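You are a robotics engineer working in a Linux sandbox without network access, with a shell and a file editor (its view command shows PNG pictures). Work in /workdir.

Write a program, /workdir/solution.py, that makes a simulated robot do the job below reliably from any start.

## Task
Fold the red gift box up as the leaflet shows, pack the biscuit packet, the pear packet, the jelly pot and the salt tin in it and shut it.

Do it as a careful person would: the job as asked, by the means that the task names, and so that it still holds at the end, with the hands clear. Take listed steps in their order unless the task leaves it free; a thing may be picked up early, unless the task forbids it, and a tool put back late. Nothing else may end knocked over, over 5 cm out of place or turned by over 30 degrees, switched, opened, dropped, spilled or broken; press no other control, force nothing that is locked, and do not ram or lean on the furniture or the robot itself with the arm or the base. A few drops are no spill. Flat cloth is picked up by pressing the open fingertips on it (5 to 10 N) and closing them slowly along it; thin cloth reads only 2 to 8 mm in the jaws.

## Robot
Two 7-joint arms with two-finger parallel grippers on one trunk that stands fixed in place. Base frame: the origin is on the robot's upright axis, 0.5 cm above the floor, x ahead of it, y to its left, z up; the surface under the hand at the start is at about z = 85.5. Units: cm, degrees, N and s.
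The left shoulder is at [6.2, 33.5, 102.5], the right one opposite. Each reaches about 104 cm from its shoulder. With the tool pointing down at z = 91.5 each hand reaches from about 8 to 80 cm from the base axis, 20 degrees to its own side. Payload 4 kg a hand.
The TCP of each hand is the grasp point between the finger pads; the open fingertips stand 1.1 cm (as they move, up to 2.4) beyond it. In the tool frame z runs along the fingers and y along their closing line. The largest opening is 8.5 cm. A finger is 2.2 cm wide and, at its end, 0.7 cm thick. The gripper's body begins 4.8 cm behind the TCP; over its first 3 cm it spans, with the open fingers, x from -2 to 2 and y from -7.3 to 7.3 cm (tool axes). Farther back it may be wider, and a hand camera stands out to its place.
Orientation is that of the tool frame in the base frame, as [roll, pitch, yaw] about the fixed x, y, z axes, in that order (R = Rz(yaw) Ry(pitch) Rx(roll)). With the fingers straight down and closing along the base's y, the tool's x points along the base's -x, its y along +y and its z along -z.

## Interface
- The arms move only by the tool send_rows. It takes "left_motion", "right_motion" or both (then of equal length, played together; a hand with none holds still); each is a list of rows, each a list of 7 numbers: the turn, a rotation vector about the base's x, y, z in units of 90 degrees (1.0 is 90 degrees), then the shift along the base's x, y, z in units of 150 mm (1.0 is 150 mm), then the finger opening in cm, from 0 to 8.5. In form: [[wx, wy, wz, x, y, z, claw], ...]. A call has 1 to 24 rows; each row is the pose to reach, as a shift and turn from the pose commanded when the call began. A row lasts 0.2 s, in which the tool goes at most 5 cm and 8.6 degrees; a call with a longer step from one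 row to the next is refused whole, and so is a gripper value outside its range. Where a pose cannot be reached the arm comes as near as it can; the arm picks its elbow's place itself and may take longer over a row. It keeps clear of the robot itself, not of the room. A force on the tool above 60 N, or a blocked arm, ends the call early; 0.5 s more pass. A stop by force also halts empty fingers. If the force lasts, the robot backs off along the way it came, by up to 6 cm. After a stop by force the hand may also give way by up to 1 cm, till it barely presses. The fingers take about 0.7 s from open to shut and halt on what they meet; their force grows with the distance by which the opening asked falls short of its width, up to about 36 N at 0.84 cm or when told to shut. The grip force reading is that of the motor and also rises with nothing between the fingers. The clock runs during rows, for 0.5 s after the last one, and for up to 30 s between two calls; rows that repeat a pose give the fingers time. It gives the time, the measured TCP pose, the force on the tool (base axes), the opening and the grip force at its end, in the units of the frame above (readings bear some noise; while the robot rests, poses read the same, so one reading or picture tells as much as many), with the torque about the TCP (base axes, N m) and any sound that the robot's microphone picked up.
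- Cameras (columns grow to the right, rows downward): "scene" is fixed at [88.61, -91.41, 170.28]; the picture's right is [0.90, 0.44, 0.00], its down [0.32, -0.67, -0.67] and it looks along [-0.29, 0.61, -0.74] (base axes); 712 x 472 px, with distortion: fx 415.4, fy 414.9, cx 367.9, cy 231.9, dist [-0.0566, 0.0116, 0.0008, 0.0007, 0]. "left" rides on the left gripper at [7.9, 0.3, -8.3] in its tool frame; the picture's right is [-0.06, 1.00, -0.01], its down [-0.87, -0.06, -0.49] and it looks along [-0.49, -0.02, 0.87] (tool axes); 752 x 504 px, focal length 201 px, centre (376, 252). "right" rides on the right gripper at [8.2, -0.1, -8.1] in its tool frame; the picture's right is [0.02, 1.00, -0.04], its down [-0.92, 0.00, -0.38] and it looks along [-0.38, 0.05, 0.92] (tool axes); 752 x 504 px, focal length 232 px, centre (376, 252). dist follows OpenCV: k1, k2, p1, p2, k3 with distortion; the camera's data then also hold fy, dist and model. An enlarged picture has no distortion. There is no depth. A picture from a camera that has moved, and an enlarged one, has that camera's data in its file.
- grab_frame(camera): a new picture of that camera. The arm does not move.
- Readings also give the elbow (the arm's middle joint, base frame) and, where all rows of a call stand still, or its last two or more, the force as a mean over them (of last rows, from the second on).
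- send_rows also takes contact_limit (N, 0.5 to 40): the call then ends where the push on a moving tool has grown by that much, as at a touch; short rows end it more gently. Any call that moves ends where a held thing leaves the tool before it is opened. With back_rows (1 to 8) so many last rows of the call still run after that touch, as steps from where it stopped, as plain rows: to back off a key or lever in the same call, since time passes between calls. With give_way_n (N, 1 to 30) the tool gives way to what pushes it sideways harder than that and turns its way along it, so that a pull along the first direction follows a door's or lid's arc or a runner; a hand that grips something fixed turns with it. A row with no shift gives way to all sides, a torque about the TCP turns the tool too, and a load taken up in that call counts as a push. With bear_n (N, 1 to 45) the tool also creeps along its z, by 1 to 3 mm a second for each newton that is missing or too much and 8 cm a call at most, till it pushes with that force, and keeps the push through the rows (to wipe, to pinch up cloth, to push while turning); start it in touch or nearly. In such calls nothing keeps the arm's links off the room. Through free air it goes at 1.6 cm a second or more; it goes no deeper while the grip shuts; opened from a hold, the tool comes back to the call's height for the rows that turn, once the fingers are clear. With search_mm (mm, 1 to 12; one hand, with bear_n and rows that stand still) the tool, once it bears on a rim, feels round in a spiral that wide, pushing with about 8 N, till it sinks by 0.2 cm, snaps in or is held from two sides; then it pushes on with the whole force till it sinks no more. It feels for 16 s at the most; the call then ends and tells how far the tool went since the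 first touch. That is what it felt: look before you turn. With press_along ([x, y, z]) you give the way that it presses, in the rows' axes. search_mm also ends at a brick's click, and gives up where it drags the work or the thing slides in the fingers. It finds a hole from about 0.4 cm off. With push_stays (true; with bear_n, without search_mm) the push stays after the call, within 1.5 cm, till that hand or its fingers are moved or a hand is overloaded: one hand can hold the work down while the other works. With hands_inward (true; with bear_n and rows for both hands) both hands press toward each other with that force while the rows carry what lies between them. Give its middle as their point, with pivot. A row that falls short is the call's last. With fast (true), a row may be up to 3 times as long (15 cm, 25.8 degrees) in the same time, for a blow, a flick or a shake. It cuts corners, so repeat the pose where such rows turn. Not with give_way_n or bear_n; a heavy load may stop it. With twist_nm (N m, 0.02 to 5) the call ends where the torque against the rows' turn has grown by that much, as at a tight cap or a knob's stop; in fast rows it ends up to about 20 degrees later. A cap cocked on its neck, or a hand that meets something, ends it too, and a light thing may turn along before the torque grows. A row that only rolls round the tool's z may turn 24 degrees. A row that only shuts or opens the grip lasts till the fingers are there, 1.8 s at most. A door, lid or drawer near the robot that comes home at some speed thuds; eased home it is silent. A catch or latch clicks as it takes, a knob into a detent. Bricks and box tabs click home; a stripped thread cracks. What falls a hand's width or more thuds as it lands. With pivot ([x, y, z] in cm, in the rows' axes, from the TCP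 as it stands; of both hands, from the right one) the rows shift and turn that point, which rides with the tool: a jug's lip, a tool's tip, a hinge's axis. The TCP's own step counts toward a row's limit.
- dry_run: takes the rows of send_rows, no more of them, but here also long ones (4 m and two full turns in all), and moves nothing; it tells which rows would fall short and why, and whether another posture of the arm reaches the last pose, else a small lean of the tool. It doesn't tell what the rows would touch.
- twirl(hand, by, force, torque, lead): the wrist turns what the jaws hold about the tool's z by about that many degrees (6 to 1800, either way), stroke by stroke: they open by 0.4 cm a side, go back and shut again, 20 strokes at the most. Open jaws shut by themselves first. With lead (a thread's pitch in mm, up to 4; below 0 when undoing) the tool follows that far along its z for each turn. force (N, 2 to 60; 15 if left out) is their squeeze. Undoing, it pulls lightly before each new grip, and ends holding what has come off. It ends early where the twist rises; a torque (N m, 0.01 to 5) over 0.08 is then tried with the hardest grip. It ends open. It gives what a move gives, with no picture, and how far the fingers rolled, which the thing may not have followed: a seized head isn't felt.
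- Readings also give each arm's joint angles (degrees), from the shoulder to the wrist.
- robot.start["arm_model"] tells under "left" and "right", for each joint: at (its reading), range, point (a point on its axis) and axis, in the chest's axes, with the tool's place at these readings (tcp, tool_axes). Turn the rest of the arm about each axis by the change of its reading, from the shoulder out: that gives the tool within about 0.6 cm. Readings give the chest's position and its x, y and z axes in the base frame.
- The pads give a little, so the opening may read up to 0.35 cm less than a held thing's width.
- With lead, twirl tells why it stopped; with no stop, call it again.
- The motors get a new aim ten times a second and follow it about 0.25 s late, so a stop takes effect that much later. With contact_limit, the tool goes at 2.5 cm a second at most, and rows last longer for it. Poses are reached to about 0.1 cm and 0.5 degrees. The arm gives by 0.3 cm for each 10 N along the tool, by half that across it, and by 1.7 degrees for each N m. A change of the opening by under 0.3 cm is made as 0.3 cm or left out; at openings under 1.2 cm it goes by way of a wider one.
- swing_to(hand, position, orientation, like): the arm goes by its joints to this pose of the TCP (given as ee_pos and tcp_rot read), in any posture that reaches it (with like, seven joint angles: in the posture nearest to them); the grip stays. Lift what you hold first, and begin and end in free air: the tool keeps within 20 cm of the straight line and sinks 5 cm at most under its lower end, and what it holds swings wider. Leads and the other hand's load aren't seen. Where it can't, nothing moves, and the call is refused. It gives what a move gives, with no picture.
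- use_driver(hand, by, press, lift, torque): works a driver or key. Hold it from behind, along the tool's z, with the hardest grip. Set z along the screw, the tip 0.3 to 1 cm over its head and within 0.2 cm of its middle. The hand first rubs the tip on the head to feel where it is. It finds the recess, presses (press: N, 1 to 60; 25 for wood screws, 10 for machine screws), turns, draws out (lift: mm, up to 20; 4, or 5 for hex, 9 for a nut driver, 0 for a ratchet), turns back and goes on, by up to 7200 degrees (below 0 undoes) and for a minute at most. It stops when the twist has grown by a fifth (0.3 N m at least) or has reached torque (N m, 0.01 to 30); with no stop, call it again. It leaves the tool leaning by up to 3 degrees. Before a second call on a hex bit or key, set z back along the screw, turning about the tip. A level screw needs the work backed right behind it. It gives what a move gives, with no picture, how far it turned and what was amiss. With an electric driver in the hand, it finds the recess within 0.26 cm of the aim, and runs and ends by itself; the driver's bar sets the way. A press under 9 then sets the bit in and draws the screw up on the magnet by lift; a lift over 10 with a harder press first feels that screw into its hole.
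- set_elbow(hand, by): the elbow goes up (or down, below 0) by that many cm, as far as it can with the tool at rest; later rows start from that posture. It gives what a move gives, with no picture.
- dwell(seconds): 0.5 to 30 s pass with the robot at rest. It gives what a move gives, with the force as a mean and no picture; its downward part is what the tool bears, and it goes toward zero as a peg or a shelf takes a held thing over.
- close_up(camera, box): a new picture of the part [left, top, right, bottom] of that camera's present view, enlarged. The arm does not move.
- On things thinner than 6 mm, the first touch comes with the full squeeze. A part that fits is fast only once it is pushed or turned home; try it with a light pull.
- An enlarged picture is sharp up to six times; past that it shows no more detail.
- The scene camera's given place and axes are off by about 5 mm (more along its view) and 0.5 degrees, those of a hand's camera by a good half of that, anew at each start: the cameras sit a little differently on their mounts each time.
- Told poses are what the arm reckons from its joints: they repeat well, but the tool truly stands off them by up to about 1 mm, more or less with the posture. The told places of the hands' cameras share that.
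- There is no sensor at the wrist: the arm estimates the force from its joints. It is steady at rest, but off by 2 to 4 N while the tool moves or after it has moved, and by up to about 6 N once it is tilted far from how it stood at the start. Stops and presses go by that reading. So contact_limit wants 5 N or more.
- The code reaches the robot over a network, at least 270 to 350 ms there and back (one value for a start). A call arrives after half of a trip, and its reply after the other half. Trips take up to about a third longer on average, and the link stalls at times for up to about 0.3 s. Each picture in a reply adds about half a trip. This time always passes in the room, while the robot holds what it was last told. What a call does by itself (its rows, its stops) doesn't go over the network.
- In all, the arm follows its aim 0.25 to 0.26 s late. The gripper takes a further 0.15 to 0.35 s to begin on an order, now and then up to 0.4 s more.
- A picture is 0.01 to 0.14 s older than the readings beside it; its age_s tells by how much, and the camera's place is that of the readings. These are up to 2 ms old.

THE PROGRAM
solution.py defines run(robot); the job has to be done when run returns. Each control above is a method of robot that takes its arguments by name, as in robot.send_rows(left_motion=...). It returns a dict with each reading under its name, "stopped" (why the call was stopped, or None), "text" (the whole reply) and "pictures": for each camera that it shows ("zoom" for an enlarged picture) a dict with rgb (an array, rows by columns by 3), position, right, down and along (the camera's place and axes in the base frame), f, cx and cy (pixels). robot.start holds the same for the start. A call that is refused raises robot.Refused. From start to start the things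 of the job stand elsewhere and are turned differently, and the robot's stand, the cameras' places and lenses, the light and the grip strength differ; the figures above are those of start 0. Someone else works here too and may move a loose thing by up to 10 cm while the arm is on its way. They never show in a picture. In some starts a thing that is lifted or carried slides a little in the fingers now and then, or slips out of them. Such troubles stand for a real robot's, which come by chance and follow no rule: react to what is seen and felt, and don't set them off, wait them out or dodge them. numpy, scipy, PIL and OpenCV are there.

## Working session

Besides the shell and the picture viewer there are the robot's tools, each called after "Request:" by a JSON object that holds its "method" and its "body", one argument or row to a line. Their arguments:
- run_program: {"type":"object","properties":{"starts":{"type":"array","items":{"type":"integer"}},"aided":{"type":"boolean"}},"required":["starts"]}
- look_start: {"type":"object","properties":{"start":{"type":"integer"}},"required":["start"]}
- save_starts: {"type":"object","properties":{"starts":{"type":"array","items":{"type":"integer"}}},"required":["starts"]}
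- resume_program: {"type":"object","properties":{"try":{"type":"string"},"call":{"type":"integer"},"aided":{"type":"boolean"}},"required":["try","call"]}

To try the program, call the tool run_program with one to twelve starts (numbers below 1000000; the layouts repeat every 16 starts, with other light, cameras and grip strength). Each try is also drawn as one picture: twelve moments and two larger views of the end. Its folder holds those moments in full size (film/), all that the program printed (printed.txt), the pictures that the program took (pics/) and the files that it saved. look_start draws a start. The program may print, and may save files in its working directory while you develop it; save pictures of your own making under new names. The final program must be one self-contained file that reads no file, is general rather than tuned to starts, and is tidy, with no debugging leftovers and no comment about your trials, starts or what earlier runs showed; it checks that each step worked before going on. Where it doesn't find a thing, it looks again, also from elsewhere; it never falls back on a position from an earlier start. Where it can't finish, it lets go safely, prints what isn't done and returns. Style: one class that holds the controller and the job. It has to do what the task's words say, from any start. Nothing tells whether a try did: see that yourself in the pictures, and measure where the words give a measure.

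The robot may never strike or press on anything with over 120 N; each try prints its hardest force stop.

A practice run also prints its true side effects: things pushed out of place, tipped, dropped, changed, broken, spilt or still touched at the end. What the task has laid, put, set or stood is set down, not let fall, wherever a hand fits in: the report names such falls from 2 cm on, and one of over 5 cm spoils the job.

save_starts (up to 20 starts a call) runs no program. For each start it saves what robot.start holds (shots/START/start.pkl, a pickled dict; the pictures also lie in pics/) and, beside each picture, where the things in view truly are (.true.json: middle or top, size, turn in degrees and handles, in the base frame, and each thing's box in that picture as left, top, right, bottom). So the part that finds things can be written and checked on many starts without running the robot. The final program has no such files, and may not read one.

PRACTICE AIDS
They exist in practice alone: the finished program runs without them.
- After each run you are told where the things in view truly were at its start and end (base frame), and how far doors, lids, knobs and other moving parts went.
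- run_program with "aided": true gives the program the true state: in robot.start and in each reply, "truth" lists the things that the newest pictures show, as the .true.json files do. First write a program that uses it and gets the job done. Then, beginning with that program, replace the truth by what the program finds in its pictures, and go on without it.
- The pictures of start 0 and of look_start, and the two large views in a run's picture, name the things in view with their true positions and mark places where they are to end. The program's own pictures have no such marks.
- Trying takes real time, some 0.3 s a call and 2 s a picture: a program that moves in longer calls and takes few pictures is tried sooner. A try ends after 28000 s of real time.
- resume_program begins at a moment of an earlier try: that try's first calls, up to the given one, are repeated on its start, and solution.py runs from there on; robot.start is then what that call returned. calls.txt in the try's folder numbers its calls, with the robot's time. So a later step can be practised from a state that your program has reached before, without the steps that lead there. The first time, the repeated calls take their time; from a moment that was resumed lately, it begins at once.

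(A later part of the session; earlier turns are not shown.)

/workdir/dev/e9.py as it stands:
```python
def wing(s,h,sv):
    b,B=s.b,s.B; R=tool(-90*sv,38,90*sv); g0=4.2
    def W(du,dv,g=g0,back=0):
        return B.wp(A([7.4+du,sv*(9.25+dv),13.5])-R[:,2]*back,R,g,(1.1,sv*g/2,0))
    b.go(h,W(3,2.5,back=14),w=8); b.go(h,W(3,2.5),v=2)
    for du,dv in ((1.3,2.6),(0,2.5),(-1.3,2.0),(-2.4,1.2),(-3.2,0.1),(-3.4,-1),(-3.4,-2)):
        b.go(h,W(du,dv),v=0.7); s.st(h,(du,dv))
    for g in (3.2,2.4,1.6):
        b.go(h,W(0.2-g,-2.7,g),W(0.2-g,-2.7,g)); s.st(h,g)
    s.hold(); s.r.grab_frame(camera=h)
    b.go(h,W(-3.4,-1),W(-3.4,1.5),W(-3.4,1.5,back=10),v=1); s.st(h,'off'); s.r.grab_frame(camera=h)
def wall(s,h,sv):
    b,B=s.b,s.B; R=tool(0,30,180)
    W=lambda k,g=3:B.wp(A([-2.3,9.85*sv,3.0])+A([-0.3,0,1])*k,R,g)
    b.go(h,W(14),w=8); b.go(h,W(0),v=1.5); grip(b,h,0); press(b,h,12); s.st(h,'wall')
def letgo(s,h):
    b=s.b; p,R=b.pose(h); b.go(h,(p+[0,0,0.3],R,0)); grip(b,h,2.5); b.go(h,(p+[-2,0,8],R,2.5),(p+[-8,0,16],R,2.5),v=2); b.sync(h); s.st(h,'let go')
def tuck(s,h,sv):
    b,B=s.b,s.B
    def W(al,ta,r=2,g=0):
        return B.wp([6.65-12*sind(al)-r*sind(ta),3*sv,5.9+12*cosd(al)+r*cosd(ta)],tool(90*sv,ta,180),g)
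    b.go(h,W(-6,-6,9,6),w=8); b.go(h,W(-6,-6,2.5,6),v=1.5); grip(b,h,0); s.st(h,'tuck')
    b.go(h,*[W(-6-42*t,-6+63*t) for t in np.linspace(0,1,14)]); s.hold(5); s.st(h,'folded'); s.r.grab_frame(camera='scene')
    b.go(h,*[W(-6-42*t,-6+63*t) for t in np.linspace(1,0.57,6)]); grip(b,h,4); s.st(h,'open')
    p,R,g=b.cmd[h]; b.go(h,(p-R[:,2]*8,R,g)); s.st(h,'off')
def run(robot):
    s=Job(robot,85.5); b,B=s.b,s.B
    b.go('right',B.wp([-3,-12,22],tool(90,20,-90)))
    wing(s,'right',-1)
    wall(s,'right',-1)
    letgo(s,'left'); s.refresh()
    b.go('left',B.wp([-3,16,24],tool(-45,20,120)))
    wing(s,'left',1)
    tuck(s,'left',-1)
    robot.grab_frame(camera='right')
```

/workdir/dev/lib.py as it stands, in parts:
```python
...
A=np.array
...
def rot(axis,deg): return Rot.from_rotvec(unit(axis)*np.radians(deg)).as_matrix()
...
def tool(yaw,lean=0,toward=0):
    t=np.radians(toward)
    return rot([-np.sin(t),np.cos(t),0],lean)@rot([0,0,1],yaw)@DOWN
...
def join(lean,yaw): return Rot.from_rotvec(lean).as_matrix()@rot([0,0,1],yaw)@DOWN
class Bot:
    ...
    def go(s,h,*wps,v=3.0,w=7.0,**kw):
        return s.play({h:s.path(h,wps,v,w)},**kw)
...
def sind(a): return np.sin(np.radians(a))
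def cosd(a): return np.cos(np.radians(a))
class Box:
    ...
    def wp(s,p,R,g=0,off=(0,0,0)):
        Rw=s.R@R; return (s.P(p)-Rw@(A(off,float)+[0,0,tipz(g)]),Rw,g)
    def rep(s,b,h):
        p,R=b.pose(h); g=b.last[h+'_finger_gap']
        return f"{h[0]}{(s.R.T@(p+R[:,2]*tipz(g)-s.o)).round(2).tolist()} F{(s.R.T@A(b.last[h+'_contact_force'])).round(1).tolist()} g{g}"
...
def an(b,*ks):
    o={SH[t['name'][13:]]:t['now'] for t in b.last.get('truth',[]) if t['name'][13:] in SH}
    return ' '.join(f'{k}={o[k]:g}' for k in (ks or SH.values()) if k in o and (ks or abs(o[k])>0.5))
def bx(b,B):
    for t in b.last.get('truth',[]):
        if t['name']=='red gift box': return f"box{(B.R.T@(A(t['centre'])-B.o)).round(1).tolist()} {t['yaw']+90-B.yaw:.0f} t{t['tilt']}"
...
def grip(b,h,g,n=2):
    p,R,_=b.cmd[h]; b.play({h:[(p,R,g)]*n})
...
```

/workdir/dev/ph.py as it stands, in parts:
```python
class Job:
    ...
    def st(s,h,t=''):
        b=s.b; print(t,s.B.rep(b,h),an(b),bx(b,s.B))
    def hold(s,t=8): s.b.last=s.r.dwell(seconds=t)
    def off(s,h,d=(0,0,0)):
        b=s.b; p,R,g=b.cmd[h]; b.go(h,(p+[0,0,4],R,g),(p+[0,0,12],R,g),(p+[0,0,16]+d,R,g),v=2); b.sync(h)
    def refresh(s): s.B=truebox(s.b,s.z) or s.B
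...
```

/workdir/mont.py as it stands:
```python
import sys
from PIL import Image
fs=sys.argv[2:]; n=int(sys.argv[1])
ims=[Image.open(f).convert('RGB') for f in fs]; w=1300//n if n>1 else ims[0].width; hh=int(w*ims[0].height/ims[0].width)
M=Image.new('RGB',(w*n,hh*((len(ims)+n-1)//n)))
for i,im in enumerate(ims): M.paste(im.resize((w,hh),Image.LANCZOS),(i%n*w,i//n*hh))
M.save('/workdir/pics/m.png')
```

Request:
{"method": "resume_program", "body": {
  "try": "034_start0",
  "call": 115,
  "aided": true
}}

```text
start 0: the program ran to its end; ended at 442 s after 51 calls; force stops 0; side effects: gift box flap is still touched; gift box right side is still touched; gift box right inner is still touched; picture: runs/035_start0/film.png
truly, at the start (base frame, cm): red gift box middle [51.0, -11.0, 85.6], turned -90.0 degrees; biscuit packet middle [57.9, 25.7, 88.0], turned 13.0 degrees; red gift box inside top [51.4, -11.0, 85.7], turned -90.0 degrees; pear packet middle [58.0, 16.9, 87.9], turned 37.0 degrees; jelly pot middle [49.5, 16.2, 88.5], turned 45.0 degrees; salt tin middle [47.8, 25.2, 88.0], turned 12.0 degrees; red gift box front wall middle [42.0, -11.0, 85.6], turned to 0.0 degrees (shut 90.0, open 0.0); red gift box left front ear middle [42.2, 1.6, 85.6], turned to -0.0 degrees (shut 90.0, open 0.0); red gift box right front ear middle [42.1, -23.5, 85.6], turned to -0.0 degrees (shut 90.0, open 0.0); red gift box left outer wall middle [51.1, 2.0, 85.6], turned to 0.0 degrees (shut 90.0, open 0.0); red gift box right outer wall middle [50.9, -24.0, 85.6], turned to 0.0 degrees (shut 90.0, open 0.0); red gift box left wall top middle [51.1, 5.1, 85.6], turned to 0.0 degrees (shut 90.0, open 0.0); red gift box right wall top middle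 [50.9, -27.1, 85.6], turned to 0.0 degrees (shut 90.0, open 0.0); red gift box left inner wall middle [51.1, 8.2, 85.6], turned to 0.0 degrees (shut 90.0, open 0.0); red gift box back wall middle [60.0, -11.1, 85.6], turned to -0.0 degrees (shut 90.0, open 0.0); red gift box right inner wall middle [50.9, -30.2, 85.6], turned to 0.0 degrees (shut 90.0, open 0.0)
truly, at the end (base frame, cm): red gift box middle [50.6, -10.1, 85.6], turned -90.0 degrees; biscuit packet middle [57.9, 25.7, 88.0], turned 13.0 degrees; red gift box inside top [51.0, -10.1, 85.7], turned -90.0 degrees; pear packet middle [58.0, 16.9, 87.9], turned 37.0 degrees; jelly pot middle [49.5, 16.2, 88.5], turned 45.0 degrees; salt tin middle [47.8, 25.2, 88.0], turned 12.0 degrees; red gift box right wall top middle [50.5, -20.0, 91.4], turned to 88.9 degrees (shut 90.0, open 0.0); red gift box right inner wall middle [50.5, -19.8, 88.6], turned to 91.6 degrees (shut 90.0, open 0.0); red gift box right outer wall middle [50.5, -20.2, 88.5], turned to 89.6 degrees (shut 90.0, open 0.0); red gift box right lid wing middle [51.6, -19.3, 95.8], turned to 91.9 degrees (shut 90.0, open 0.0); red gift box front wall middle [44.4, -10.1, 88.5], turned to 89.2 degrees (shut 90.0, open 0.0); red gift box tuck flap middle [48.9, -10.1, 103.7], turned to 15.8 degrees (shut 90.0, open 0.0); red gift box lid middle [53.7, -10.2, 96.6], turned to 28.9 degrees (shut 90.0, open 0.0); red gift box back wall middle [56.7, -10.2, 88.5], turned to 90.4 degrees (shut 90.0, open 0.0); red gift box left lid wing middle [53.6, 1.3, 96.8], turned to 1.1 degrees (shut 90.0, open 0.0); red gift box left front ear middle [47.2, -0.3, 88.4], turned to 89.5 degrees (shut 90.0, open 0.0)
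truly, parts that move: red gift box front wall turns from 90 (shut) to 0 (open) degrees: 0 at the start, 0 to 89.2 on the way, 89.2 at the end; red gift box left front ear turns from 90 (shut) to 0 (open) degrees: -0 at the start, -0 to 90 on the way, 89.5 at the end; red gift box right front ear turns from 90 (shut) to 0 (open) degrees: -0 at the start, -0 to 89.8 on the way, 89.5 at the end; red gift box left outer wall turns from 90 (shut) to 0 (open) degrees: 0 at the start, 0 to 90.4 on the way, 89.6 at the end; red gift box right outer wall turns from 90 (shut) to 0 (open) degrees: 0 at the start, 0 to 90.3 on the way, 89.6 at the end; red gift box left wall top turns from 90 (shut) to 0 (open) degrees: 0 at the start, 0 to 89.6 on the way, 89.5 at the end; red gift box right wall top turns from 90 (shut) to 0 (open) degrees: 0 at the start, 0 to 90.6 on the way, 88.9 at the end; red gift box left inner wall turns from 90 (shut) to 0 (open) degrees: 0 at the start, 0 to 92 on the way, 90.7 at the end
 heard: click, click
(1.3, 2.6) l[10.83, 12.66, 12.83] F[1.6, 1.3, 1.8] g4.25 FW=88.5 BW=88.5 RFE=89.5 RBE=89.5 RO=89.6 RT=88.1 RI=92.4 LW=-1 RW=91.9 box[0.0, 0.1, 0.2] 0 t0
(0, 2.5) l[9.48, 12.56, 12.84] F[1.9, 1.8, 2.1] g4.25 FW=88.6 RFE=89.5 LBE=89.5 RBE=89.5 RO=89.6 LT=89.6 RT=88.1 RI=92.4 LW=2.5 RW=91.9 box[0.0, 0.1, 0.2] 0 t0
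(-1.3, 2.0) l[8.23, 12.02, 12.83] F[1.8, 4.0, 2.2] g4.21 FW=88.8 RFE=89.6 LBE=89.6 RBE=89.6 RO=89.9 LT=89.6 RT=88.1 RI=92.4 LW=6.6 RW=91.9 box[0.0, 0.1, 0.2] 0 t1
(-2.4, 1.2) l[7.12, 11.31, 12.78] F[2.4, 4.5, 2.2] g4.21 FW=88.9 RFE=89.6 LBE=89.6 RBE=89.6 RO=90 LT=89.6 RT=88.2 RI=92.3 LW=10.8 RW=91.9 box[-0.1, 0.1, 0.3] 0 t1
(-3.2, 0.1) l[6.3, 10.29, 12.86] F[2.5, 4.6, 2.6] g4.21 FW=88.9 RFE=89.8 LBE=89.6 RBE=89.8 RO=90.3 LT=89.6 RT=88.2 RI=92.3 LW=13.5 RW=91.9 box[-0.1, 0.1, 0.3] 0 t1
(-3.4, -1) l[6.14, 9.11, 12.8] F[2.9, 3.0, 2.8] g4.21 FW=89 RFE=89.7 RBE=89.7 RO=90.1 LT=89.6 RT=88.2 RI=92.3 LID=21.7 LW=7.6 RW=91.9 box[-0.1, 0.1, 0.3] 0 t1
(-3.4, -2) l[6.09, 8.09, 12.88] F[2.6, 3.9, 3.6] g4.25 FW=89 RFE=89.6 RBE=89.6 RO=89.7 LT=89.6 RT=88.2 RI=92.3 LID=23.1 LW=1.7 RW=91.9 box[-0.1, 0.1, 0.2] 0 t0
3.2 l[6.03, 7.59, 12.98] F[1.6, 5.7, 4.9] g3.24 FW=89 RFE=89.5 RBE=89.6 RO=89.6 LT=89.6 RT=88.2 RI=92.2 LID=21.4 LW=1.9 RW=91.9 box[0.1, -0.1, 0.1] -1 t0
2.4 l[6.34, 7.45, 13.23] F[-0.4, 4.4, 6.6] g2.45 FW=89 RFE=89.5 RBE=89.6 RO=89.6 LT=89.6 RT=88.3 RI=92.2 LID=17.8 LW=1 RW=91.9 box[0.1, -0.1, 0.1] -1 t0
1.6 l[6.71, 7.42, 13.5] F[-1.0, 5.6, 11.6] g1.58 FW=89 RFE=89.5 RBE=89.6 RO=89.6 RT=88.3 RI=92.2 LID=14.1 RW=91.9 box[0.1, -0.1, 0.1] -1 t0
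off l[6.14, 17.76, 20.72] F[1.9, 2.2, 2.5] g4.21 FW=89.1 BW=91.3 LFE=89.5 RO=89.6 RT=88.3 LI=90.7 LID=8.5 LW=1.1 RW=91.9 box[-0.1, 0.0, 0.1] 0 t0
  ! left hand out of reach, approached as far as the arm can: row 6 (row 6: joint 4, 6 at its end (1 is at the shoulder); short by 3.0 cm and 5.0 degrees)
tuck l[6.8, 4.9, 18.72] F[-0.9, 4.0, 20.0] g0.0 FW=89.2 BW=90.1 RO=89.6 LT=89.6 RT=88.4 RI=92.1 LID=5.2 LW=1.1 RW=91.9 box[-0.1, 0.0, 0.1] -1 t0
folded l[12.51, 4.8, 13.72] F[-0.2, 2.8, 17.0] g0.0 FW=89.2 BW=90.3 RO=89.6 LT=89.5 RT=88.6 RI=91.9 LID=29.7 TF=19.4 LW=1.1 RW=91.9 box[-0.1, 0.0, 0.1] 0 t0
open l[10.38, 4.77, 15.91] F[1.4, -3.1, 2.1] g4.0 FW=89.2 BW=90.3 RO=89.6 LT=89.5 RT=88.9 RI=91.6 LID=29.3 TF=15.4 LW=1.1 RW=91.9 box[-0.1, 0.0, 0.1] 0 t0
off l[6.44, 4.75, 22.81] F[0.2, -2.3, 1.1] g4.0 FW=89.2 BW=90.4 LFE=89.5 RO=89.6 RT=88.9 RI=91.6 LID=29 TF=15.7 LW=1.1 RW=91.9 box[-0.1, 0.1, 0.1] 0 t0
```

```bash
cd /workdir && head -18 $(./last)/printed.txt | cut -c1-220; python3 mont.py 3 $(./last)/pics/*.png
```

```text
(1.3, 2.6) r[10.84, -12.75, 12.85] F[1.4, 1.1, -1.3] g4.21 FW=86.6 BW=86.1 LFE=89.5 LBE=89.5 RBE=89.5 LO=89.6 LT=88.9 LI=91.6 LW=-1 box[0.0, 0.0, 0.1] 0 t0
(0, 2.5) r[9.52, -12.65, 12.85] F[1.3, -0.8, -0.9] g4.21 FW=86.6 BW=86.3 LFE=89.5 LBE=89.5 LO=89.6 LT=88.9 RT=84.4 LI=91.6 LW=-1 RW=4.4 box[-0.1, -0.0, 0.1] 0 t0
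(-1.3, 2.0) r[8.21, -12.1, 12.88] F[2.8, -1.0, 0.4] g4.21 FW=86.6 BW=88.3 LFE=89.6 LBE=89.6 LO=90 LT=89 RT=84.4 LI=91.5 LW=-1 RW=8.3 box[-0.1, -0.0, 0.2] 0 t1
(-2.4, 1.2) r[7.11, -11.38, 12.87] F[1.4, -2.1, -0.4] g4.18 FW=86.6 BW=89.1 LFE=89.9 LBE=89.8 LO=90.3 LT=89 RT=84.4 LI=91.5 LW=-1 RW=27.9 box[-0.1, -0.0, 0.3] -1 t1
(-3.2, 0.1) r[6.38, -10.45, 12.88] F[2.9, -2.3, -1.3] g4.21 FW=86.7 BW=89.3 LFE=90 LBE=89.9 LO=90.4 LT=89.2 RT=84.4 LI=91.4 LW=-1 RW=61.7 box[-0.1, -0.0, 0.4] 0 t2
(-3.4, -1) r[6.14, -9.39, 12.86] F[1.7, -3.1, 0.1] g4.25 LFE=90 LBE=89.9 RBE=89.5 LO=90.4 LT=89.3 RT=84.4 LI=91.2 LID=8.4 LW=-1 RW=108.1 box[-0.1, -0.0, 0.4] 0 t2
(-3.4, -2) r[6.09, -8.15, 12.82] F[0.4, -1.2, -0.4] g4.21 FW=86.7 LFE=89.8 LBE=89.8 LO=90.3 LT=89.3 RT=84.4 LI=91.2 LID=0.9 LW=-1 RW=128.4 box[0.0, 0.0, 0.3] 0 t1
3.2 r[6.0, -7.43, 12.81] F[0.0, -1.4, -2.0] g3.2 LFE=89.8 LBE=89.8 LO=90.3 LT=89.3 RT=84.4 LI=91.2 LID=-1.4 LW=-1 RW=139 box[0.0, 0.0, 0.3] 0 t1
2.4 r[6.35, -7.42, 12.84] F[0.1, -0.6, -0.7] g2.45 LFE=89.6 LBE=89.6 LO=90 LT=89.4 RT=84.4 LI=91.2 LID=-5.7 LW=-1 RW=141.2 box[0.1, 0.0, 0.2] 0 t1
1.6 r[6.8, -7.44, 12.81] F[-1.0, 0.4, -0.3] g1.66 LFE=89.6 LBE=89.6 LO=89.9 LT=89.4 RT=84.4 LI=91.1 LID=-5 LW=-1 RW=154.5 box[0.1, 0.0, 0.2] 0 t0
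off r[6.11, -17.81, 20.72] F[1.0, -0.1, -0.9] g4.25 FW=86.8 BW=88 LBE=89.5 LO=89.6 LT=89.5 LI=91 LID=-0.9 LW=-1 RW=92 box[-0.1, -0.0, 0.1] 0 t0
wall r[-2.29, -9.88, 2.89] F[-1.3, -4.3, 11.5] g0.65 LFE=89.5 RFE=89.5 LBE=89.5 RBE=89.6 LO=89.6 RO=89.7 LT=89.6 RT=86.2 LI=90.9 RI=94.3 box[-0.2, -0.0, 0.1] 0 t0
let go l[-7.97, 9.92, 15.96] F[1.1, -0.8, -0.1] g2.52 FW=86.9 BW=88 RFE=89.5 RBE=89.5 RO=89.6 LT=89.6 RT=87.7 RI=92.8 LID=-0.9 RW=91.9 box[-0.3, 0.2, 0.1] 1 t0
  ! heard: click, click
(1.3, 2.6) l[10.83, 12.66, 12.83] F[1.6, 1.3, 1.8] g4.25 FW=88.5 BW=88.5 RFE=89.5 RBE=89.5 RO=89.6 RT=88.1 RI=92.4 LW=-1 RW=91.9 box[0.0, 0.1, 0.2] 0 t0
(0, 2.5) l[9.48, 12.56, 12.84] F[1.9, 1.8, 2.1] g4.25 FW=88.6 RFE=89.5 LBE=89.5 RBE=89.5 RO=89.6 LT=89.6 RT=88.1 RI=92.4 LW=2.5 RW=91.9 box[0.0, 0.1, 0.2] 0 t0
(-1.3, 2.0) l[8.23, 12.02, 12.83] F[1.8, 4.0, 2.2] g4.21 FW=88.8 RFE=89.6 LBE=89.6 RBE=89.6 RO=89.9 LT=89.6 RT=88.1 RI=92.4 LW=6.6 RW=91.9 box[0.0, 0.1, 0.2] 0 t1
(-2.4, 1.2) l[7.12, 11.31, 12.78] F[2.4, 4.5, 2.2] g4.21 FW=88.9 RFE=89.6 LBE=89.6 RBE=89.6 RO=90 LT=89.6 RT=88.2 RI=92.3 LW=10.8 RW=91.9 box[-0.1, 0.1, 0.3] 0 t1
```

View /workdir/pics/m.png

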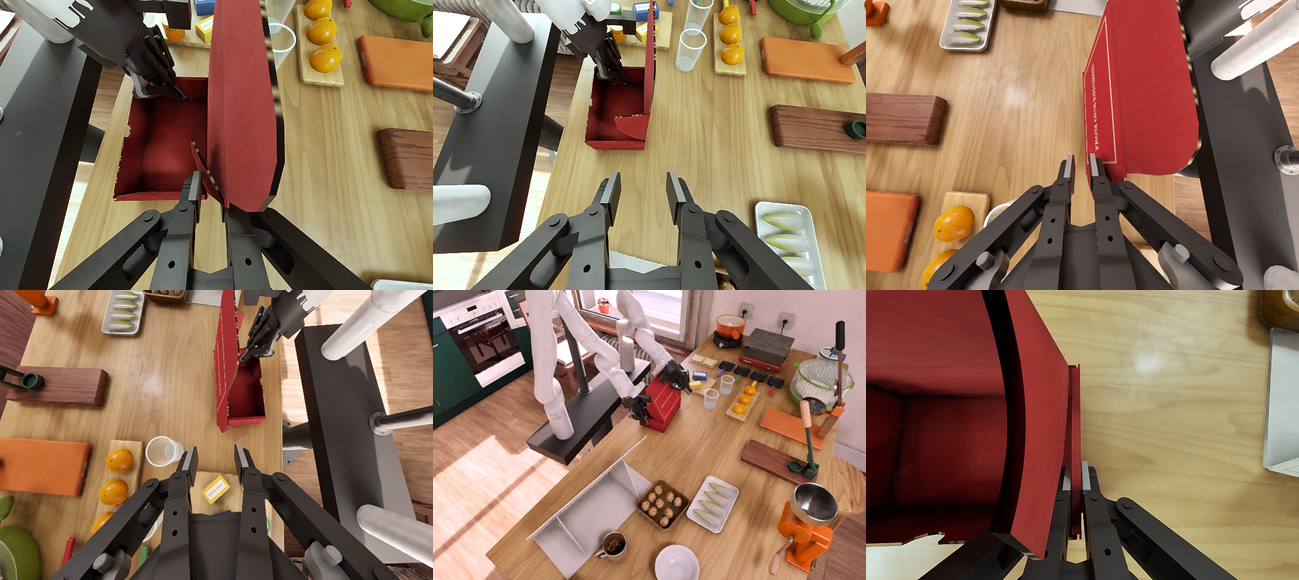

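```bash
cd /workdir && python3 - <<'EOF'
s=open('dev/ph.py').read()
s=s.replace("def hold(s,t=8): s.b.last=s.r.dwell(seconds=t)","def hold(s,t=8):\n        s.b.last=s.r.dwell(seconds=t)\n        if 'heard' in s.b.last: print('  ! heard',s.b.last['heard'])")
open('dev/ph.py','w').write(s)
s=open('dev/e9.py').read()
a=s.index('def wing'); e=s.index('def wall')
s='''def wing(s,h,sv):
    b,B=s.b,s.B; R=tool(-90*sv,38,90*sv); g0=4.6
    def W(du,dv,z=13,g=g0,back=0):
        return B.wp(A([6.9+du,sv*(9.25+dv),z])-R[:,2]*back,R,g,(1.1,sv*g/2,0))
    b.go(h,W(3,3.5,11,back=14),w=8); b.go(h,W(3,3.5,11),v=2)
    for q in ((1.3,3.6,11),(-1.2,3.4,10.6),(-3.7,2.6,9.6),(-4.0,1.6,10),(-4,0.5,10.8),(-3.8,-1,12),(-3.4,-2,13)):
        b.go(h,W(*q),v=0.7); print(q,B.rep(b,h),an(b,'LID','LW','RW','BW'),bx(b,B))
    for g in (3.0,1.6):
        b.go(h,W(0.2-g,-2.7,13,g),W(0.2-g,-2.7,13,g)); s.st(h,g)
    s.hold()
    b.go(h,W(-3.4,-1),W(-3.4,1.5),W(-3.4,1.5,back=10),v=1); s.st(h,'off')
'''+s[e:]
s=s.replace("3*sv,5.9+12*cosd(al)+r*cosd(ta)],tool(90*sv,ta,180),g)","2*sv,5.9+12*cosd(al)+r*cosd(ta)],rot([0,-1,0],ta)@tool(-90*sv,38,90*sv),g)").replace("tuck(s,'left',-1)","tuck(s,'left',1)")
s=s.replace("W(-6,-6,9,6),w=8); b.go(h,W(-6,-6,2.5,6)","W(0,0,8,7),w=8); b.go(h,W(0,0,3,7)").replace("W(-6-42*t,-6+63*t)","W(-48*t,57*t)")
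open('dev/e9.py','w').write(s)
EOF
cat dev/lib.py dev/ph.py dev/e9.py > solution.py
```

```text
(no output)
```

Request:
{"method": "resume_program", "body": {
  "try": "034_start0",
  "call": 115,
  "aided": true
}}

```text
start 0: the program ran to its end; ended at 438 s after 45 calls; force stops 0; side effects: gift box right side is still touched; gift box right inner is still touched; picture: runs/036_start0/film.png
truly, at the start (base frame, cm): red gift box middle [51.0, -11.0, 85.6], turned -90.0 degrees; biscuit packet middle [57.9, 25.7, 88.0], turned 13.0 degrees; red gift box inside top [51.4, -11.0, 85.7], turned -90.0 degrees; pear packet middle [58.0, 16.9, 87.9], turned 37.0 degrees; jelly pot middle [49.5, 16.2, 88.5], turned 45.0 degrees; salt tin middle [47.8, 25.2, 88.0], turned 12.0 degrees; red gift box front wall middle [42.0, -11.0, 85.6], turned to 0.0 degrees (shut 90.0, open 0.0); red gift box left front ear middle [42.2, 1.6, 85.6], turned to -0.0 degrees (shut 90.0, open 0.0); red gift box right front ear middle [42.1, -23.5, 85.6], turned to -0.0 degrees (shut 90.0, open 0.0); red gift box left outer wall middle [51.1, 2.0, 85.6], turned to 0.0 degrees (shut 90.0, open 0.0); red gift box right outer wall middle [50.9, -24.0, 85.6], turned to 0.0 degrees (shut 90.0, open 0.0); red gift box left wall top middle [51.1, 5.1, 85.6], turned to 0.0 degrees (shut 90.0, open 0.0); red gift box right wall top middle [50.9, -27.1, 85.6], turned to 0.0 degrees (shut 90.0, open 0.0); red gift box left inner wall middle [51.1, 8.2, 85.6], turned to 0.0 degrees (shut 90.0, open 0.0); red gift box back wall middle [60.0, -11.1, 85.6], turned to -0.0 degrees (shut 90.0, open 0.0); red gift box right inner wall middle [50.9, -30.2, 85.6], turned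 to 0.0 degrees (shut 90.0, open 0.0)
truly, at the end (base frame, cm): red gift box middle [50.6, -10.1, 85.7], turned -90.0 degrees; biscuit packet middle [57.9, 25.7, 88.0], turned 13.0 degrees; red gift box inside top [51.0, -10.1, 85.8], turned -90.0 degrees; pear packet middle [58.0, 16.9, 87.9], turned 37.0 degrees; jelly pot middle [49.5, 16.2, 88.5], turned 45.0 degrees; salt tin middle [47.8, 25.2, 88.0], turned 12.0 degrees; red gift box right front ear middle [47.1, -19.9, 88.4], turned to 89.5 degrees (shut 90.0, open 0.0); red gift box right wall top middle [50.6, -20.0, 91.4], turned to 88.9 degrees (shut 90.0, open 0.0); red gift box right inner wall middle [50.6, -19.7, 88.6], turned to 91.6 degrees (shut 90.0, open 0.0); red gift box right outer wall middle [50.6, -20.2, 88.5], turned to 89.6 degrees (shut 90.0, open 0.0); red gift box right back ear middle [54.0, -20.0, 88.4], turned to 89.5 degrees (shut 90.0, open 0.0); red gift box front wall middle [44.5, -10.1, 88.5], turned to 89.2 degrees (shut 90.0, open 0.0); red gift box tuck flap middle [60.6, -10.3, 104.3], turned to 61.8 degrees (shut 90.0, open 0.0); red gift box left lid wing middle [57.7, -1.0, 98.1], turned to 91.6 degrees (shut 90.0, open 0.0); red gift box right lid wing middle [57.6, -19.4, 97.9], turned to 91.2 degrees (shut 90.0, open 0.0); red gift box back wall middle [56.8, -10.1, 88.6], turned to 88.5 degrees (shut 90.0, open 0.0)
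truly, parts that move: red gift box front wall turns from 90 (shut) to 0 (open) degrees: 0 at the start, 0 to 89.2 on the way, 89.2 at the end; red gift box left front ear turns from 90 (shut) to 0 (open) degrees: -0 at the start, -0 to 89.9 on the way, 89.5 at the end; red gift box right front ear turns from 90 (shut) to 0 (open) degrees: -0 at the start, -0 to 89.9 on the way, 89.5 at the end; red gift box left outer wall turns from 90 (shut) to 0 (open) degrees: 0 at the start, 0 to 90.4 on the way, 89.6 at the end; red gift box right outer wall turns from 90 (shut) to 0 (open) degrees: 0 at the start, 0 to 90.4 on the way, 89.6 at the end; red gift box left wall top turns from 90 (shut) to 0 (open) degrees: 0 at the start, 0 to 89.6 on the way, 89.5 at the end; red gift box right wall top turns from 90 (shut) to 0 (open) degrees: 0 at the start, 0 to 88.9 on the way, 88.9 at the end; red gift box left inner wall turns from 90 (shut) to 0 (open) degrees: 0 at the start, 0 to 91.7 on the way, 90.8 at the end
 LI=91.3 LID=-4.5 LW=-1 RW=132.4 box[0.0, 0.0, 0.3] 0 t1
1.6 r[6.31, -7.43, 12.34] F[-1.4, 0.1, 0.3] g1.66 LFE=89.6 LBE=89.6 LO=90 LT=89.3 RT=84.4 LI=91.2 LID=-3.7 LW=-1 RW=153.1 box[0.0, 0.0, 0.2] 0 t1
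off r[5.79, -17.76, 20.2] F[1.0, 0.5, -0.5] g4.64 FW=86.8 BW=88.7 LFE=89.5 LBE=89.5 LO=89.6 LT=89.5 LI=91.1 LW=-1 RW=91.3 box[-0.1, -0.0, 0.1] 0 t0
wall r[-2.26, -9.92, 2.91] F[-1.0, -1.6, 13.3] g0.65 LFE=89.5 RFE=89.5 LBE=89.5 RBE=89.6 LO=89.6 RO=89.7 LT=89.6 RT=86.4 LI=91 RI=94.1 box[-0.1, -0.0, 0.1] 0 t0
let go l[-7.97, 9.89, 15.93] F[1.0, -1.5, 1.2] g2.52 FW=86.8 BW=88.7 RFE=89.5 RBE=89.5 RO=89.6 LT=89.6 RT=87.9 RI=92.6 RW=91.2 box[-0.2, 0.1, 0.1] 1 t0
  ! heard: click, click
(1.3, 3.6, 11) l[10.48, 13.77, 10.29] F[2.7, 1.1, 2.3] g4.64 LW=-1 RW=91.2 box[0.0, 0.1, 0.1] 0 t0
(-1.2, 3.4, 10.6) l[7.98, 13.56, 9.88] F[3.6, 3.3, 1.5] g4.64 LW=13.1 RW=91.2 box[-0.1, 0.2, 0.1] 0 t0
(-3.7, 2.6, 9.6) l[5.52, 12.74, 8.88] F[2.9, 5.2, 2.8] g4.64 LW=43.5 RW=91.2 box[-0.2, 0.2, 0.1] 0 t0
(-4.0, 1.6, 10) l[5.22, 11.73, 9.3] F[2.5, 4.4, 1.7] g4.64 LW=60.4 RW=91.2 box[-0.1, 0.1, 0.3] 0 t1
(-4, 0.5, 10.8) l[5.26, 10.63, 10.03] F[0.2, 4.0, 1.7] g4.64 LW=77.9 RW=91.2 box[-0.1, 0.1, 0.4] 0 t2
(-3.8, -1, 12) l[5.38, 9.16, 11.24] F[0.9, 2.4, 1.6] g4.64 LW=102.1 RW=91.2 box[0.0, 0.1, 0.4] -1 t2
(-3.4, -2, 13) l[5.78, 8.15, 12.26] F[0.8, 3.0, 2.4] g4.64 LID=-3.9 LW=118.5 RW=91.2 box[0.0, 0.0, 0.4] -1 t2
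3.0 l[5.61, 7.49, 12.28] F[1.5, 2.5, 2.6] g3.1 FW=89 RFE=89.6 RBE=89.6 RO=89.9 LT=89.6 RT=88.5 RI=92 LID=-4.8 LW=132.1 RW=91.2 box[0.0, 0.1, 0.2] -1 t1
1.6 l[6.26, 7.45, 12.26] F[0.5, 1.8, 4.0] g1.58 FW=89 RFE=89.5 RBE=89.5 RO=89.6 LT=89.6 RT=88.5 RI=92 LID=-2.9 LW=153.7 RW=91.2 box[0.0, 0.1, 0.1] -1 t0
off l[5.75, 17.8, 20.21] F[1.2, 1.7, 2.1] g4.57 FW=89.1 BW=88.9 RFE=89.5 RBE=89.5 RO=89.6 RT=88.5 RI=91.9 LID=-0.7 LW=91.6 RW=91.2 box[-0.1, 0.1, 0.1] 0 t0
tuck l[6.58, 1.58, 20.22] F[0.5, 1.7, 1.7] g0.22 FW=89.1 RFE=89.5 RBE=89.5 RO=89.6 RT=88.6 RI=91.9 LID=-1.7 TF=2.7 LW=91.6 RW=91.2 box[-0.1, 0.2, 0.2] 0 t0
folded l[13.66, 1.73, 14.85] F[-0.7, -2.1, 5.1] g0.22 FW=89.2 RFE=89.5 RBE=89.5 RO=89.6 RT=88.7 RI=91.8 LID=-44.9 TF=106.7 LW=91.6 RW=91.2 box[-0.1, 0.2, 0.2] 0 t0
open l[11.05, 2.16, 18.26] F[2.1, -0.8, 3.8] g4.0 FW=89.2 RFE=89.5 RBE=89.5 RO=89.6 RT=88.9 RI=91.6 LID=-24.6 TF=61.8 LW=91.6 RW=91.2 box[-0.2, 0.2, 0.2] 0 t0
off l[7.59, 7.11, 23.59] F[1.5, -0.8, 2.6] g4.0 FW=89.2 BW=88.5 RFE=89.5 RBE=89.5 RO=89.6 RT=88.9 RI=91.6 TF=61.8 LW=91.6 RW=91.2 box[-0.2, 0.2, 0.2] 0 t0
```

```bash
cd /workdir && python3 - <<'EOF'
s=open('dev/e9.py').read()
s=s[:s.index('def run')]
s+='''
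def its(b,B): return ' '.join(f"{t['name'][:5]}{(B.R.T@(A(t['centre'])-B.o)).round(1).tolist()} {t['yaw']-B.yaw:.0f} t{t['tilt']}" for t in b.last.get('truth',[]) if not t['name'].startswith('red'))
def run(robot):
    s=Job(robot,85.5); b,B=s.b,s.B; h='left'
    letgo(s,'right'); b.go('right',B.wp([-10,-18,25],tool(0,10,180))); s.refresh(); B=s.B
    for (x,y,yaw,w),(u,v,lean) in (((57.9,25.7,13,4.8),(0.4,4.0,20)),((58,16.9,37,3.7),(0.4,-4.3,20)),((49.5,16.2,0,4.8),(3,0,20)),((47.8,25.2,0,4.5),(-2.2,0,10))):
        I=Box(x,y,yaw,86.8); R=tool(0,lean,180); g=w+2; zt=0.3+1.1*sind(lean)+0.5; du=0.7*np.tan(np.radians(lean))
        def W(F,u,v,z,g): p,Rw,_=F.wp([u+du,v,z+zt],R,w); return p,Rw,g
        b.go(h,W(I,0,0,20,g),w=8); robot.grab_frame(camera=h)
        b.go(h,W(I,0,0,5,g),W(I,0,0,0,g),v=2); grip(b,h,w-0.4); print(b.last['left_finger_gap'],b.last['left_gripper_force'])
        f0=A(b.last['left_contact_force']); gg=0; grip(b,h,gg); print(b.last['left_finger_gap'],b.last['left_gripper_force'])
        b.go(h,W(I,0,0,12,gg),W(B,-5,18,13,gg),W(B,-3,v,12,gg),W(B,u-1,v,8,gg)); print(b.last['left_contact_force'],f0)
        b.go(h,W(B,u,v,4,gg),W(B,u,v,0.3,gg),v=1); print(B.rep(b,h),its(b,B),bx(b,B))
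        grip(b,h,w+0.5); b.go(h,W(B,u,v,4,w+0.5),W(B,u-2,v,10,w+0.5),v=1.5);  print(B.rep(b,h),its(b,B),bx(b,B))
        if v<0:
            R=tool(0,10,180); vl,vr=8.4-4.8,-8.4+3.7; g=vl-vr-2.6
            b.go(h,B.wp([-1,-0.4,8],R),B.wp([0.6,-0.4,4],R),B.wp([0.6,-0.4,0.6],R),v=1.5); p=b.cmd[h][0]
            b.go(h,*[B.wp([0.6,-0.4+((vl+vr)/2+0.4)*t,0.6],R,g*t) for t in np.linspace(0.25,1,10)]); grip(b,h,g); print(B.rep(b,h),its(b,B),bx(b,B))
            b.go(h,B.wp([0.6,(vl+vr)/2,1],R,g-1),B.wp([0.6,0,5],R,g-1),B.wp([-2,0,10],R,g-1),v=1)
        robot.grab_frame(camera=h)
        b.go(h,W(B,-5,18,15,g))
'''
open('dev/e10.py','w').write(s)
EOF
cat dev/lib.py dev/ph.py dev/e10.py > solution.py; tail -1 $(./last)/calls.txt
```

```text
160 437.6 s grab_frame
```

Request:
{"method": "resume_program", "body": {
  "try": "036_start0",
  "call": 160,
  "aided": true
}}

```text
start 0: the program ran to its end; ended at 557 s after 52 calls; force stops 0; side effects: gb stars broken; picture: runs/037_start0/film.png
truly, at the start (base frame, cm): red gift box middle [51.0, -11.0, 85.6], turned -90.0 degrees; biscuit packet middle [57.9, 25.7, 88.0], turned 13.0 degrees; red gift box inside top [51.4, -11.0, 85.7], turned -90.0 degrees; pear packet middle [58.0, 16.9, 87.9], turned 37.0 degrees; jelly pot middle [49.5, 16.2, 88.5], turned 45.0 degrees; salt tin middle [47.8, 25.2, 88.0], turned 12.0 degrees; red gift box front wall middle [42.0, -11.0, 85.6], turned to 0.0 degrees (shut 90.0, open 0.0); red gift box left front ear middle [42.2, 1.6, 85.6], turned to -0.0 degrees (shut 90.0, open 0.0); red gift box right front ear middle [42.1, -23.5, 85.6], turned to -0.0 degrees (shut 90.0, open 0.0); red gift box left outer wall middle [51.1, 2.0, 85.6], turned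 to 0.0 degrees (shut 90.0, open 0.0); red gift box right outer wall middle [50.9, -24.0, 85.6], turned to 0.0 degrees (shut 90.0, open 0.0); red gift box left wall top middle [51.1, 5.1, 85.6], turned to 0.0 degrees (shut 90.0, open 0.0); red gift box right wall top middle [50.9, -27.1, 85.6], turned to 0.0 degrees (shut 90.0, open 0.0); red gift box left inner wall middle [51.1, 8.2, 85.6], turned to 0.0 degrees (shut 90.0, open 0.0); red gift box back wall middle [60.0, -11.1, 85.6], turned to -0.0 degrees (shut 90.0, open 0.0); red gift box right inner wall middle [50.9, -30.2, 85.6], turned to 0.0 degrees (shut 90.0, open 0.0)
truly, at the end (base frame, cm): red gift box middle [50.5, -10.3, 85.6], turned -90.0 degrees; biscuit packet middle [51.0, -4.1, 87.0], turned 2.0 degrees; red gift box inside top [50.9, -10.3, 85.7], turned -90.0 degrees; pear packet middle [50.9, -16.9, 86.8], turned 0.0 degrees; jelly pot middle [53.4, -10.2, 87.4], turned 45.0 degrees; salt tin middle [47.9, 20.6, 89.0], turned 2.0 degrees; red gift box left wall top middle [50.5, -0.4, 91.4], turned to 89.5 degrees (shut 90.0, open 0.0); red gift box left lid wing middle [57.4, -1.1, 97.9], turned to 91.5 degrees (shut 90.0, open 0.0); red gift box left front ear middle [47.1, -0.4, 88.4], turned to 89.5 degrees (shut 90.0, open 0.0); red gift box left outer wall middle [50.5, -0.2, 88.5], turned to 89.6 degrees (shut 90.0, open 0.0); red gift box left inner wall middle [50.5, -0.7, 88.6], turned to 90.7 degrees (shut 90.0, open 0.0); red gift box left back ear middle [53.9, -0.4, 88.4], turned to 89.5 degrees (shut 90.0, open 0.0); red gift box tuck flap middle [60.2, -10.3, 104.3], turned to 61.8 degrees (shut 90.0, open 0.0); red gift box front wall middle [44.3, -10.3, 88.5], turned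 to 89.3 degrees (shut 90.0, open 0.0); red gift box lid middle [59.2, -10.3, 96.8], turned to -24.5 degrees (shut 90.0, open 0.0); red gift box right lid wing middle [57.3, -19.5, 97.9], turned to 91.1 degrees (shut 90.0, open 0.0)
truly, parts that move: red gift box front wall turns from 90 (shut) to 0 (open) degrees: 0 at the start, 0 to 89.3 on the way, 89.3 at the end; red gift box left front ear turns from 90 (shut) to 0 (open) degrees: -0 at the start, -0 to 89.9 on the way, 89.5 at the end; red gift box right front ear turns from 90 (shut) to 0 (open) degrees: -0 at the start, -0 to 89.9 on the way, 89.5 at the end; red gift box left outer wall turns from 90 (shut) to 0 (open) degrees: 0 at the start, 0 to 90.4 on the way, 89.6 at the end; red gift box right outer wall turns from 90 (shut) to 0 (open) degrees: 0 at the start, 0 to 90.4 on the way, 89.6 at the end; red gift box left wall top turns from 90 (shut) to 0 (open) degrees: 0 at the start, 0 to 89.6 on the way, 89.5 at the end; red gift box right wall top turns from 90 (shut) to 0 (open) degrees: 0 at the start, 0 to 88.9 on the way, 88.9 at the end; red gift box left inner wall turns from 90 (shut) to 0 (open) degrees: 0 at the start, 0 to 91.7 on the way, 90.7 at the end
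let go r[-10.37, -10.21, 18.06] F[0.0, 0.3, 0.1] g2.52 FW=89.2 RFE=89.5 RO=89.6 LT=89.5 RT=88.9 RI=91.5 LID=-24.5 TF=61.8 LW=91.6 RW=91.1 box[-0.1, -0.1, 0.1] 0 t0
4.64 7.1
  ! heard: crack
3.85 31.1
[-1.1, -2.1, -0.1] [ 0.  -1.5  1.8]
l[0.8, 3.97, 1.83] F[-0.3, 0.0, 9.1] g3.82 biscu[0.5, 4.0, 1.5] 0 t0 pear [7.5, 27.1, 2.4] 37 t0 jelly[-1.0, 26.4, 3.0] 45 t0 salt [-2.7, 35.4, 2.5] 12 t0 box[0.0, 0.0, 0.1] 0 t0
l[-1.35, 3.93, 11.33] F[-0.3, -1.8, 0.0] g5.33 biscu[0.5, 4.0, 1.5] 0 t0 pear [7.5, 27.1, 2.4] 37 t0 jelly[-1.0, 26.4, 3.0] 45 t0 salt [-2.7, 35.4, 2.5] 12 t0 box[0.0, 0.0, 0.1] 0 t0
3.64 10.4
3.53 29.3
[0.4, -1.4, 0.2] [-0.1 -1.8  0.4]
l[0.63, -4.35, 1.5] F[-0.6, -0.4, 0.3] g3.53 biscu[0.5, 4.0, 1.5] 0 t0 pear [0.4, -4.3, 1.4] 1 t0 jelly[-1.0, 26.4, 3.0] 45 t0 salt [-2.7, 35.4, 2.5] 12 t0 box[0.0, 0.0, 0.1] 0 t0
l[-1.38, -4.37, 11.27] F[-0.7, -1.9, 0.7] g4.25 biscu[0.5, 4.0, 1.5] 0 t0 pear [0.4, -4.4, 1.3] 1 t0 jelly[-1.0, 26.4, 3.0] 45 t0 salt [-2.7, 35.4, 2.5] 12 t0 box[0.0, -0.1, 0.1] 0 t0
l[0.53, -0.64, 0.7] F[-0.3, -0.9, 0.0] g5.76 biscu[0.6, 5.7, 1.5] -1 t0 pear [0.4, -6.7, 1.3] 0 t0 jelly[-1.0, 26.4, 3.0] 45 t0 salt [-2.7, 35.4, 2.5] 12 t0 box[0.0, -0.1, 0.1] 0 t0
4.75 21.1
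4.75 35.0
[-0.3, -0.1, -1.0] [ 1.  -0.7  0.7]
l[3.22, -0.09, 1.49] F[0.0, -2.0, 0.6] g4.75 biscu[0.6, 5.7, 1.5] -1 t0 pear [0.4, -6.7, 1.3] 0 t0 jelly[2.9, 0.0, 2.0] 45 t0 salt [-2.7, 35.4, 2.5] 12 t0 box[0.0, -0.1, 0.1] 0 t0
l[1.27, -0.08, 11.34] F[0.4, -0.9, 0.4] g5.36 biscu[0.5, 6.1, 1.5] 2 t0 pear [0.4, -6.7, 1.3] 0 t0 jelly[2.9, 0.0, 1.9] 45 t0 salt [-2.7, 35.4, 2.5] 12 t0 box[0.0, -0.1, 0.1] 0 t0
4.03 0.1
0.0 24.7
[-2.3, -0.2, 1.0] [-0.5 -0.2 -0.7]
l[-2.04, -0.04, 1.06] F[-1.1, -0.9, 0.4] g0.0 biscu[0.5, 6.1, 1.5] 2 t0 pear [0.4, -6.7, 1.3] 0 t0 jelly[2.9, 0.0, 1.9] 45 t0 salt [-2.6, 30.8, 3.5] 2 t89 box[0.0, -0.1, 0.1] 0 t0
l[-4.1, -0.09, 11.21] F[-0.4, -1.6, 0.7] g5.0 biscu[0.5, 6.1, 1.5] 2 t0 pear [0.4, -6.7, 1.3] 0 t0 jelly[2.9, 0.0, 1.9] 45 t0 salt [-2.6, 30.8, 3.5] 2 t89 box[0.0, -0.1, 0.1] 0 t0
```

```bash
cd /workdir && python3 mont.py 3 $(./last)/pics/*.png
```

```text
(no output)
```

View /workdir/pics/m.png

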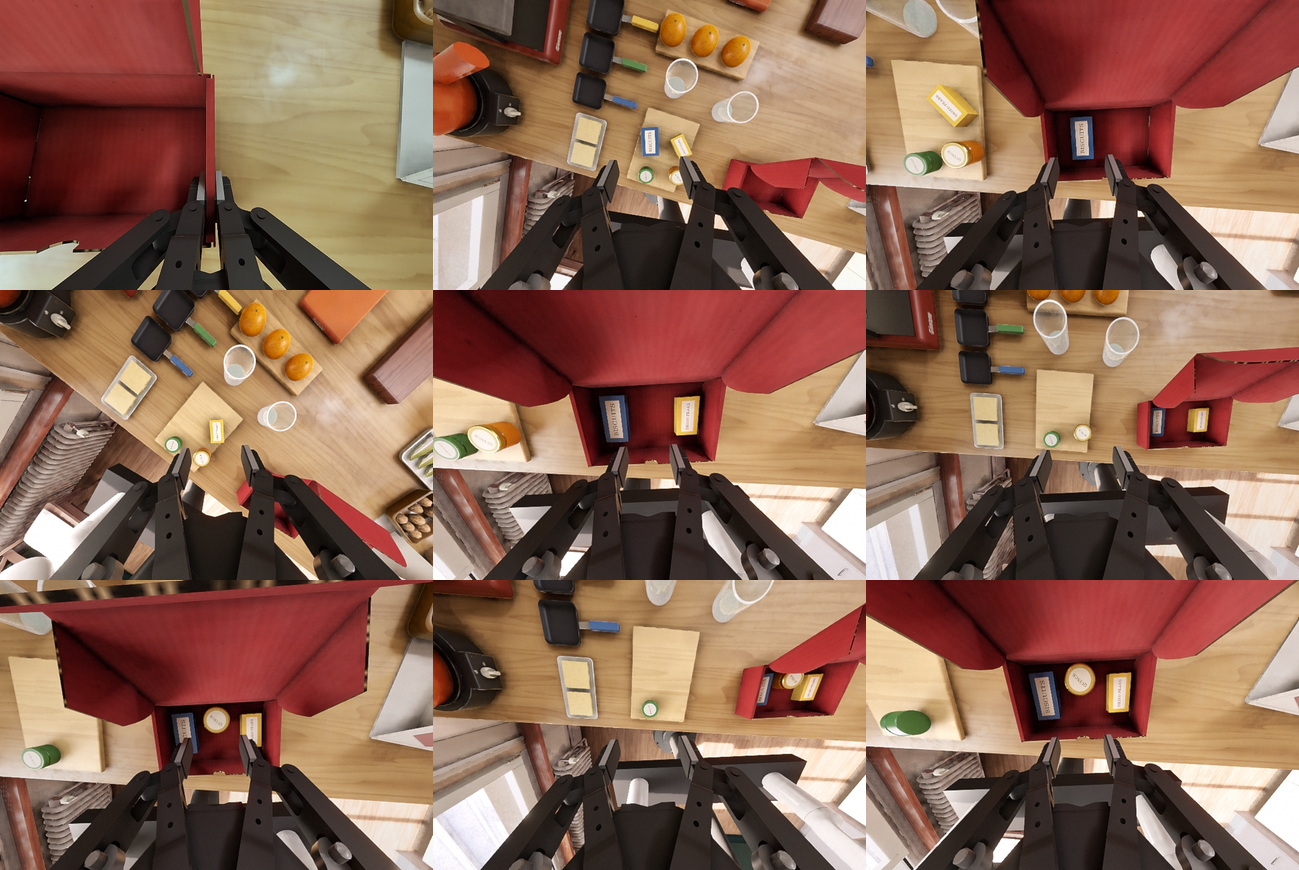

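```bash
cd /workdir && python3 - <<'EOF'
s=open('dev/e10.py').read()
s=s[:s.index('def run')]
s+='''
def run(robot):
    s=Job(robot,85.5); b,B=s.b,s.B
    def st(h,t): print(t,B.rep(b,h),an(b,'LID','TF','LW','RW','BW','FW'),bx(b,B))
    b.go('left',B.wp([-16,14,14],tool(-20,40,160)))
    h='right'; R=tool(0,20,-120)
    def L(al,r=10,n=0.1): return B.wp([6.25-r*sind(al)+n*cosd(al),0,5.9+r*cosd(al)+n*sind(al)],R,0,(-1.1,0,0))
    b.go(h,B.wp([0,-10,25],R),B.wp([14,0,25],R),B.wp([14,0,14.5],R),w=8)
    for al in (-20,0,20,35,50,65,75,83):
        b.go(h,L(al),v=0.7); st(h,al)
    s.hold()
    b.go(h,L(65),L(50),L(35),L(20),v=1); st(h,'back'); robot.grab_frame(camera='left')
    s.refresh(); B=s.B
    R=tool(0,20,-90); b.go(h,B.wp([8.5,0,12],R),B.wp([8.5,0,3],R),B.wp([7.5,0,3],R),v=1.5); st(h,'stop')
    h='left'; R=tool(0,20,120)
    def T(al,t,r=3,n=0.1):
        ta=al+t; return B.wp([6.25-12*sind(al)-r*sind(ta)+n*cosd(ta),0,5.9+12*cosd(al)+r*cosd(ta)+n*sind(ta)],R,0,(1.1,0,0))
    b.go(h,T(50,62,3,4),w=8); robot.grab_frame(camera='left')
    for q in ((50,62),(54,70),(58,80),(59,95),(60,109),(66,109),(71,109),(72,100),(72,90)):
        b.go(h,T(*q),v=0.5); st(h,q)
    b.go(h,T(72,90,3,1.5),T(72,90,-2,1.5)); st(h,'off'); robot.grab_frame(camera='left')
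    def L(al,r=10,n=0.1): return B.wp([6.25-r*sind(al)+n*cosd(al),0,5.9+r*cosd(al)+n*sind(al)],R,0,(-1.1,0,0))
    b.go(h,L(50,11))
    for al in (70,78,84,88,90,92):
        b.go(h,L(al,11),v=0.5); st(h,al)
    s.hold()
    b.go(h,L(50,11)); st(h,'up');  s.hold(); st(h,'up'); robot.grab_frame(camera='left')
'''
open('dev/e11.py','w').write(s)
EOF
cat dev/lib.py dev/ph.py dev/e11.py > solution.py; tail -1 $(./last)/calls.txt
```

```text
212 556.5 s send_rows
```

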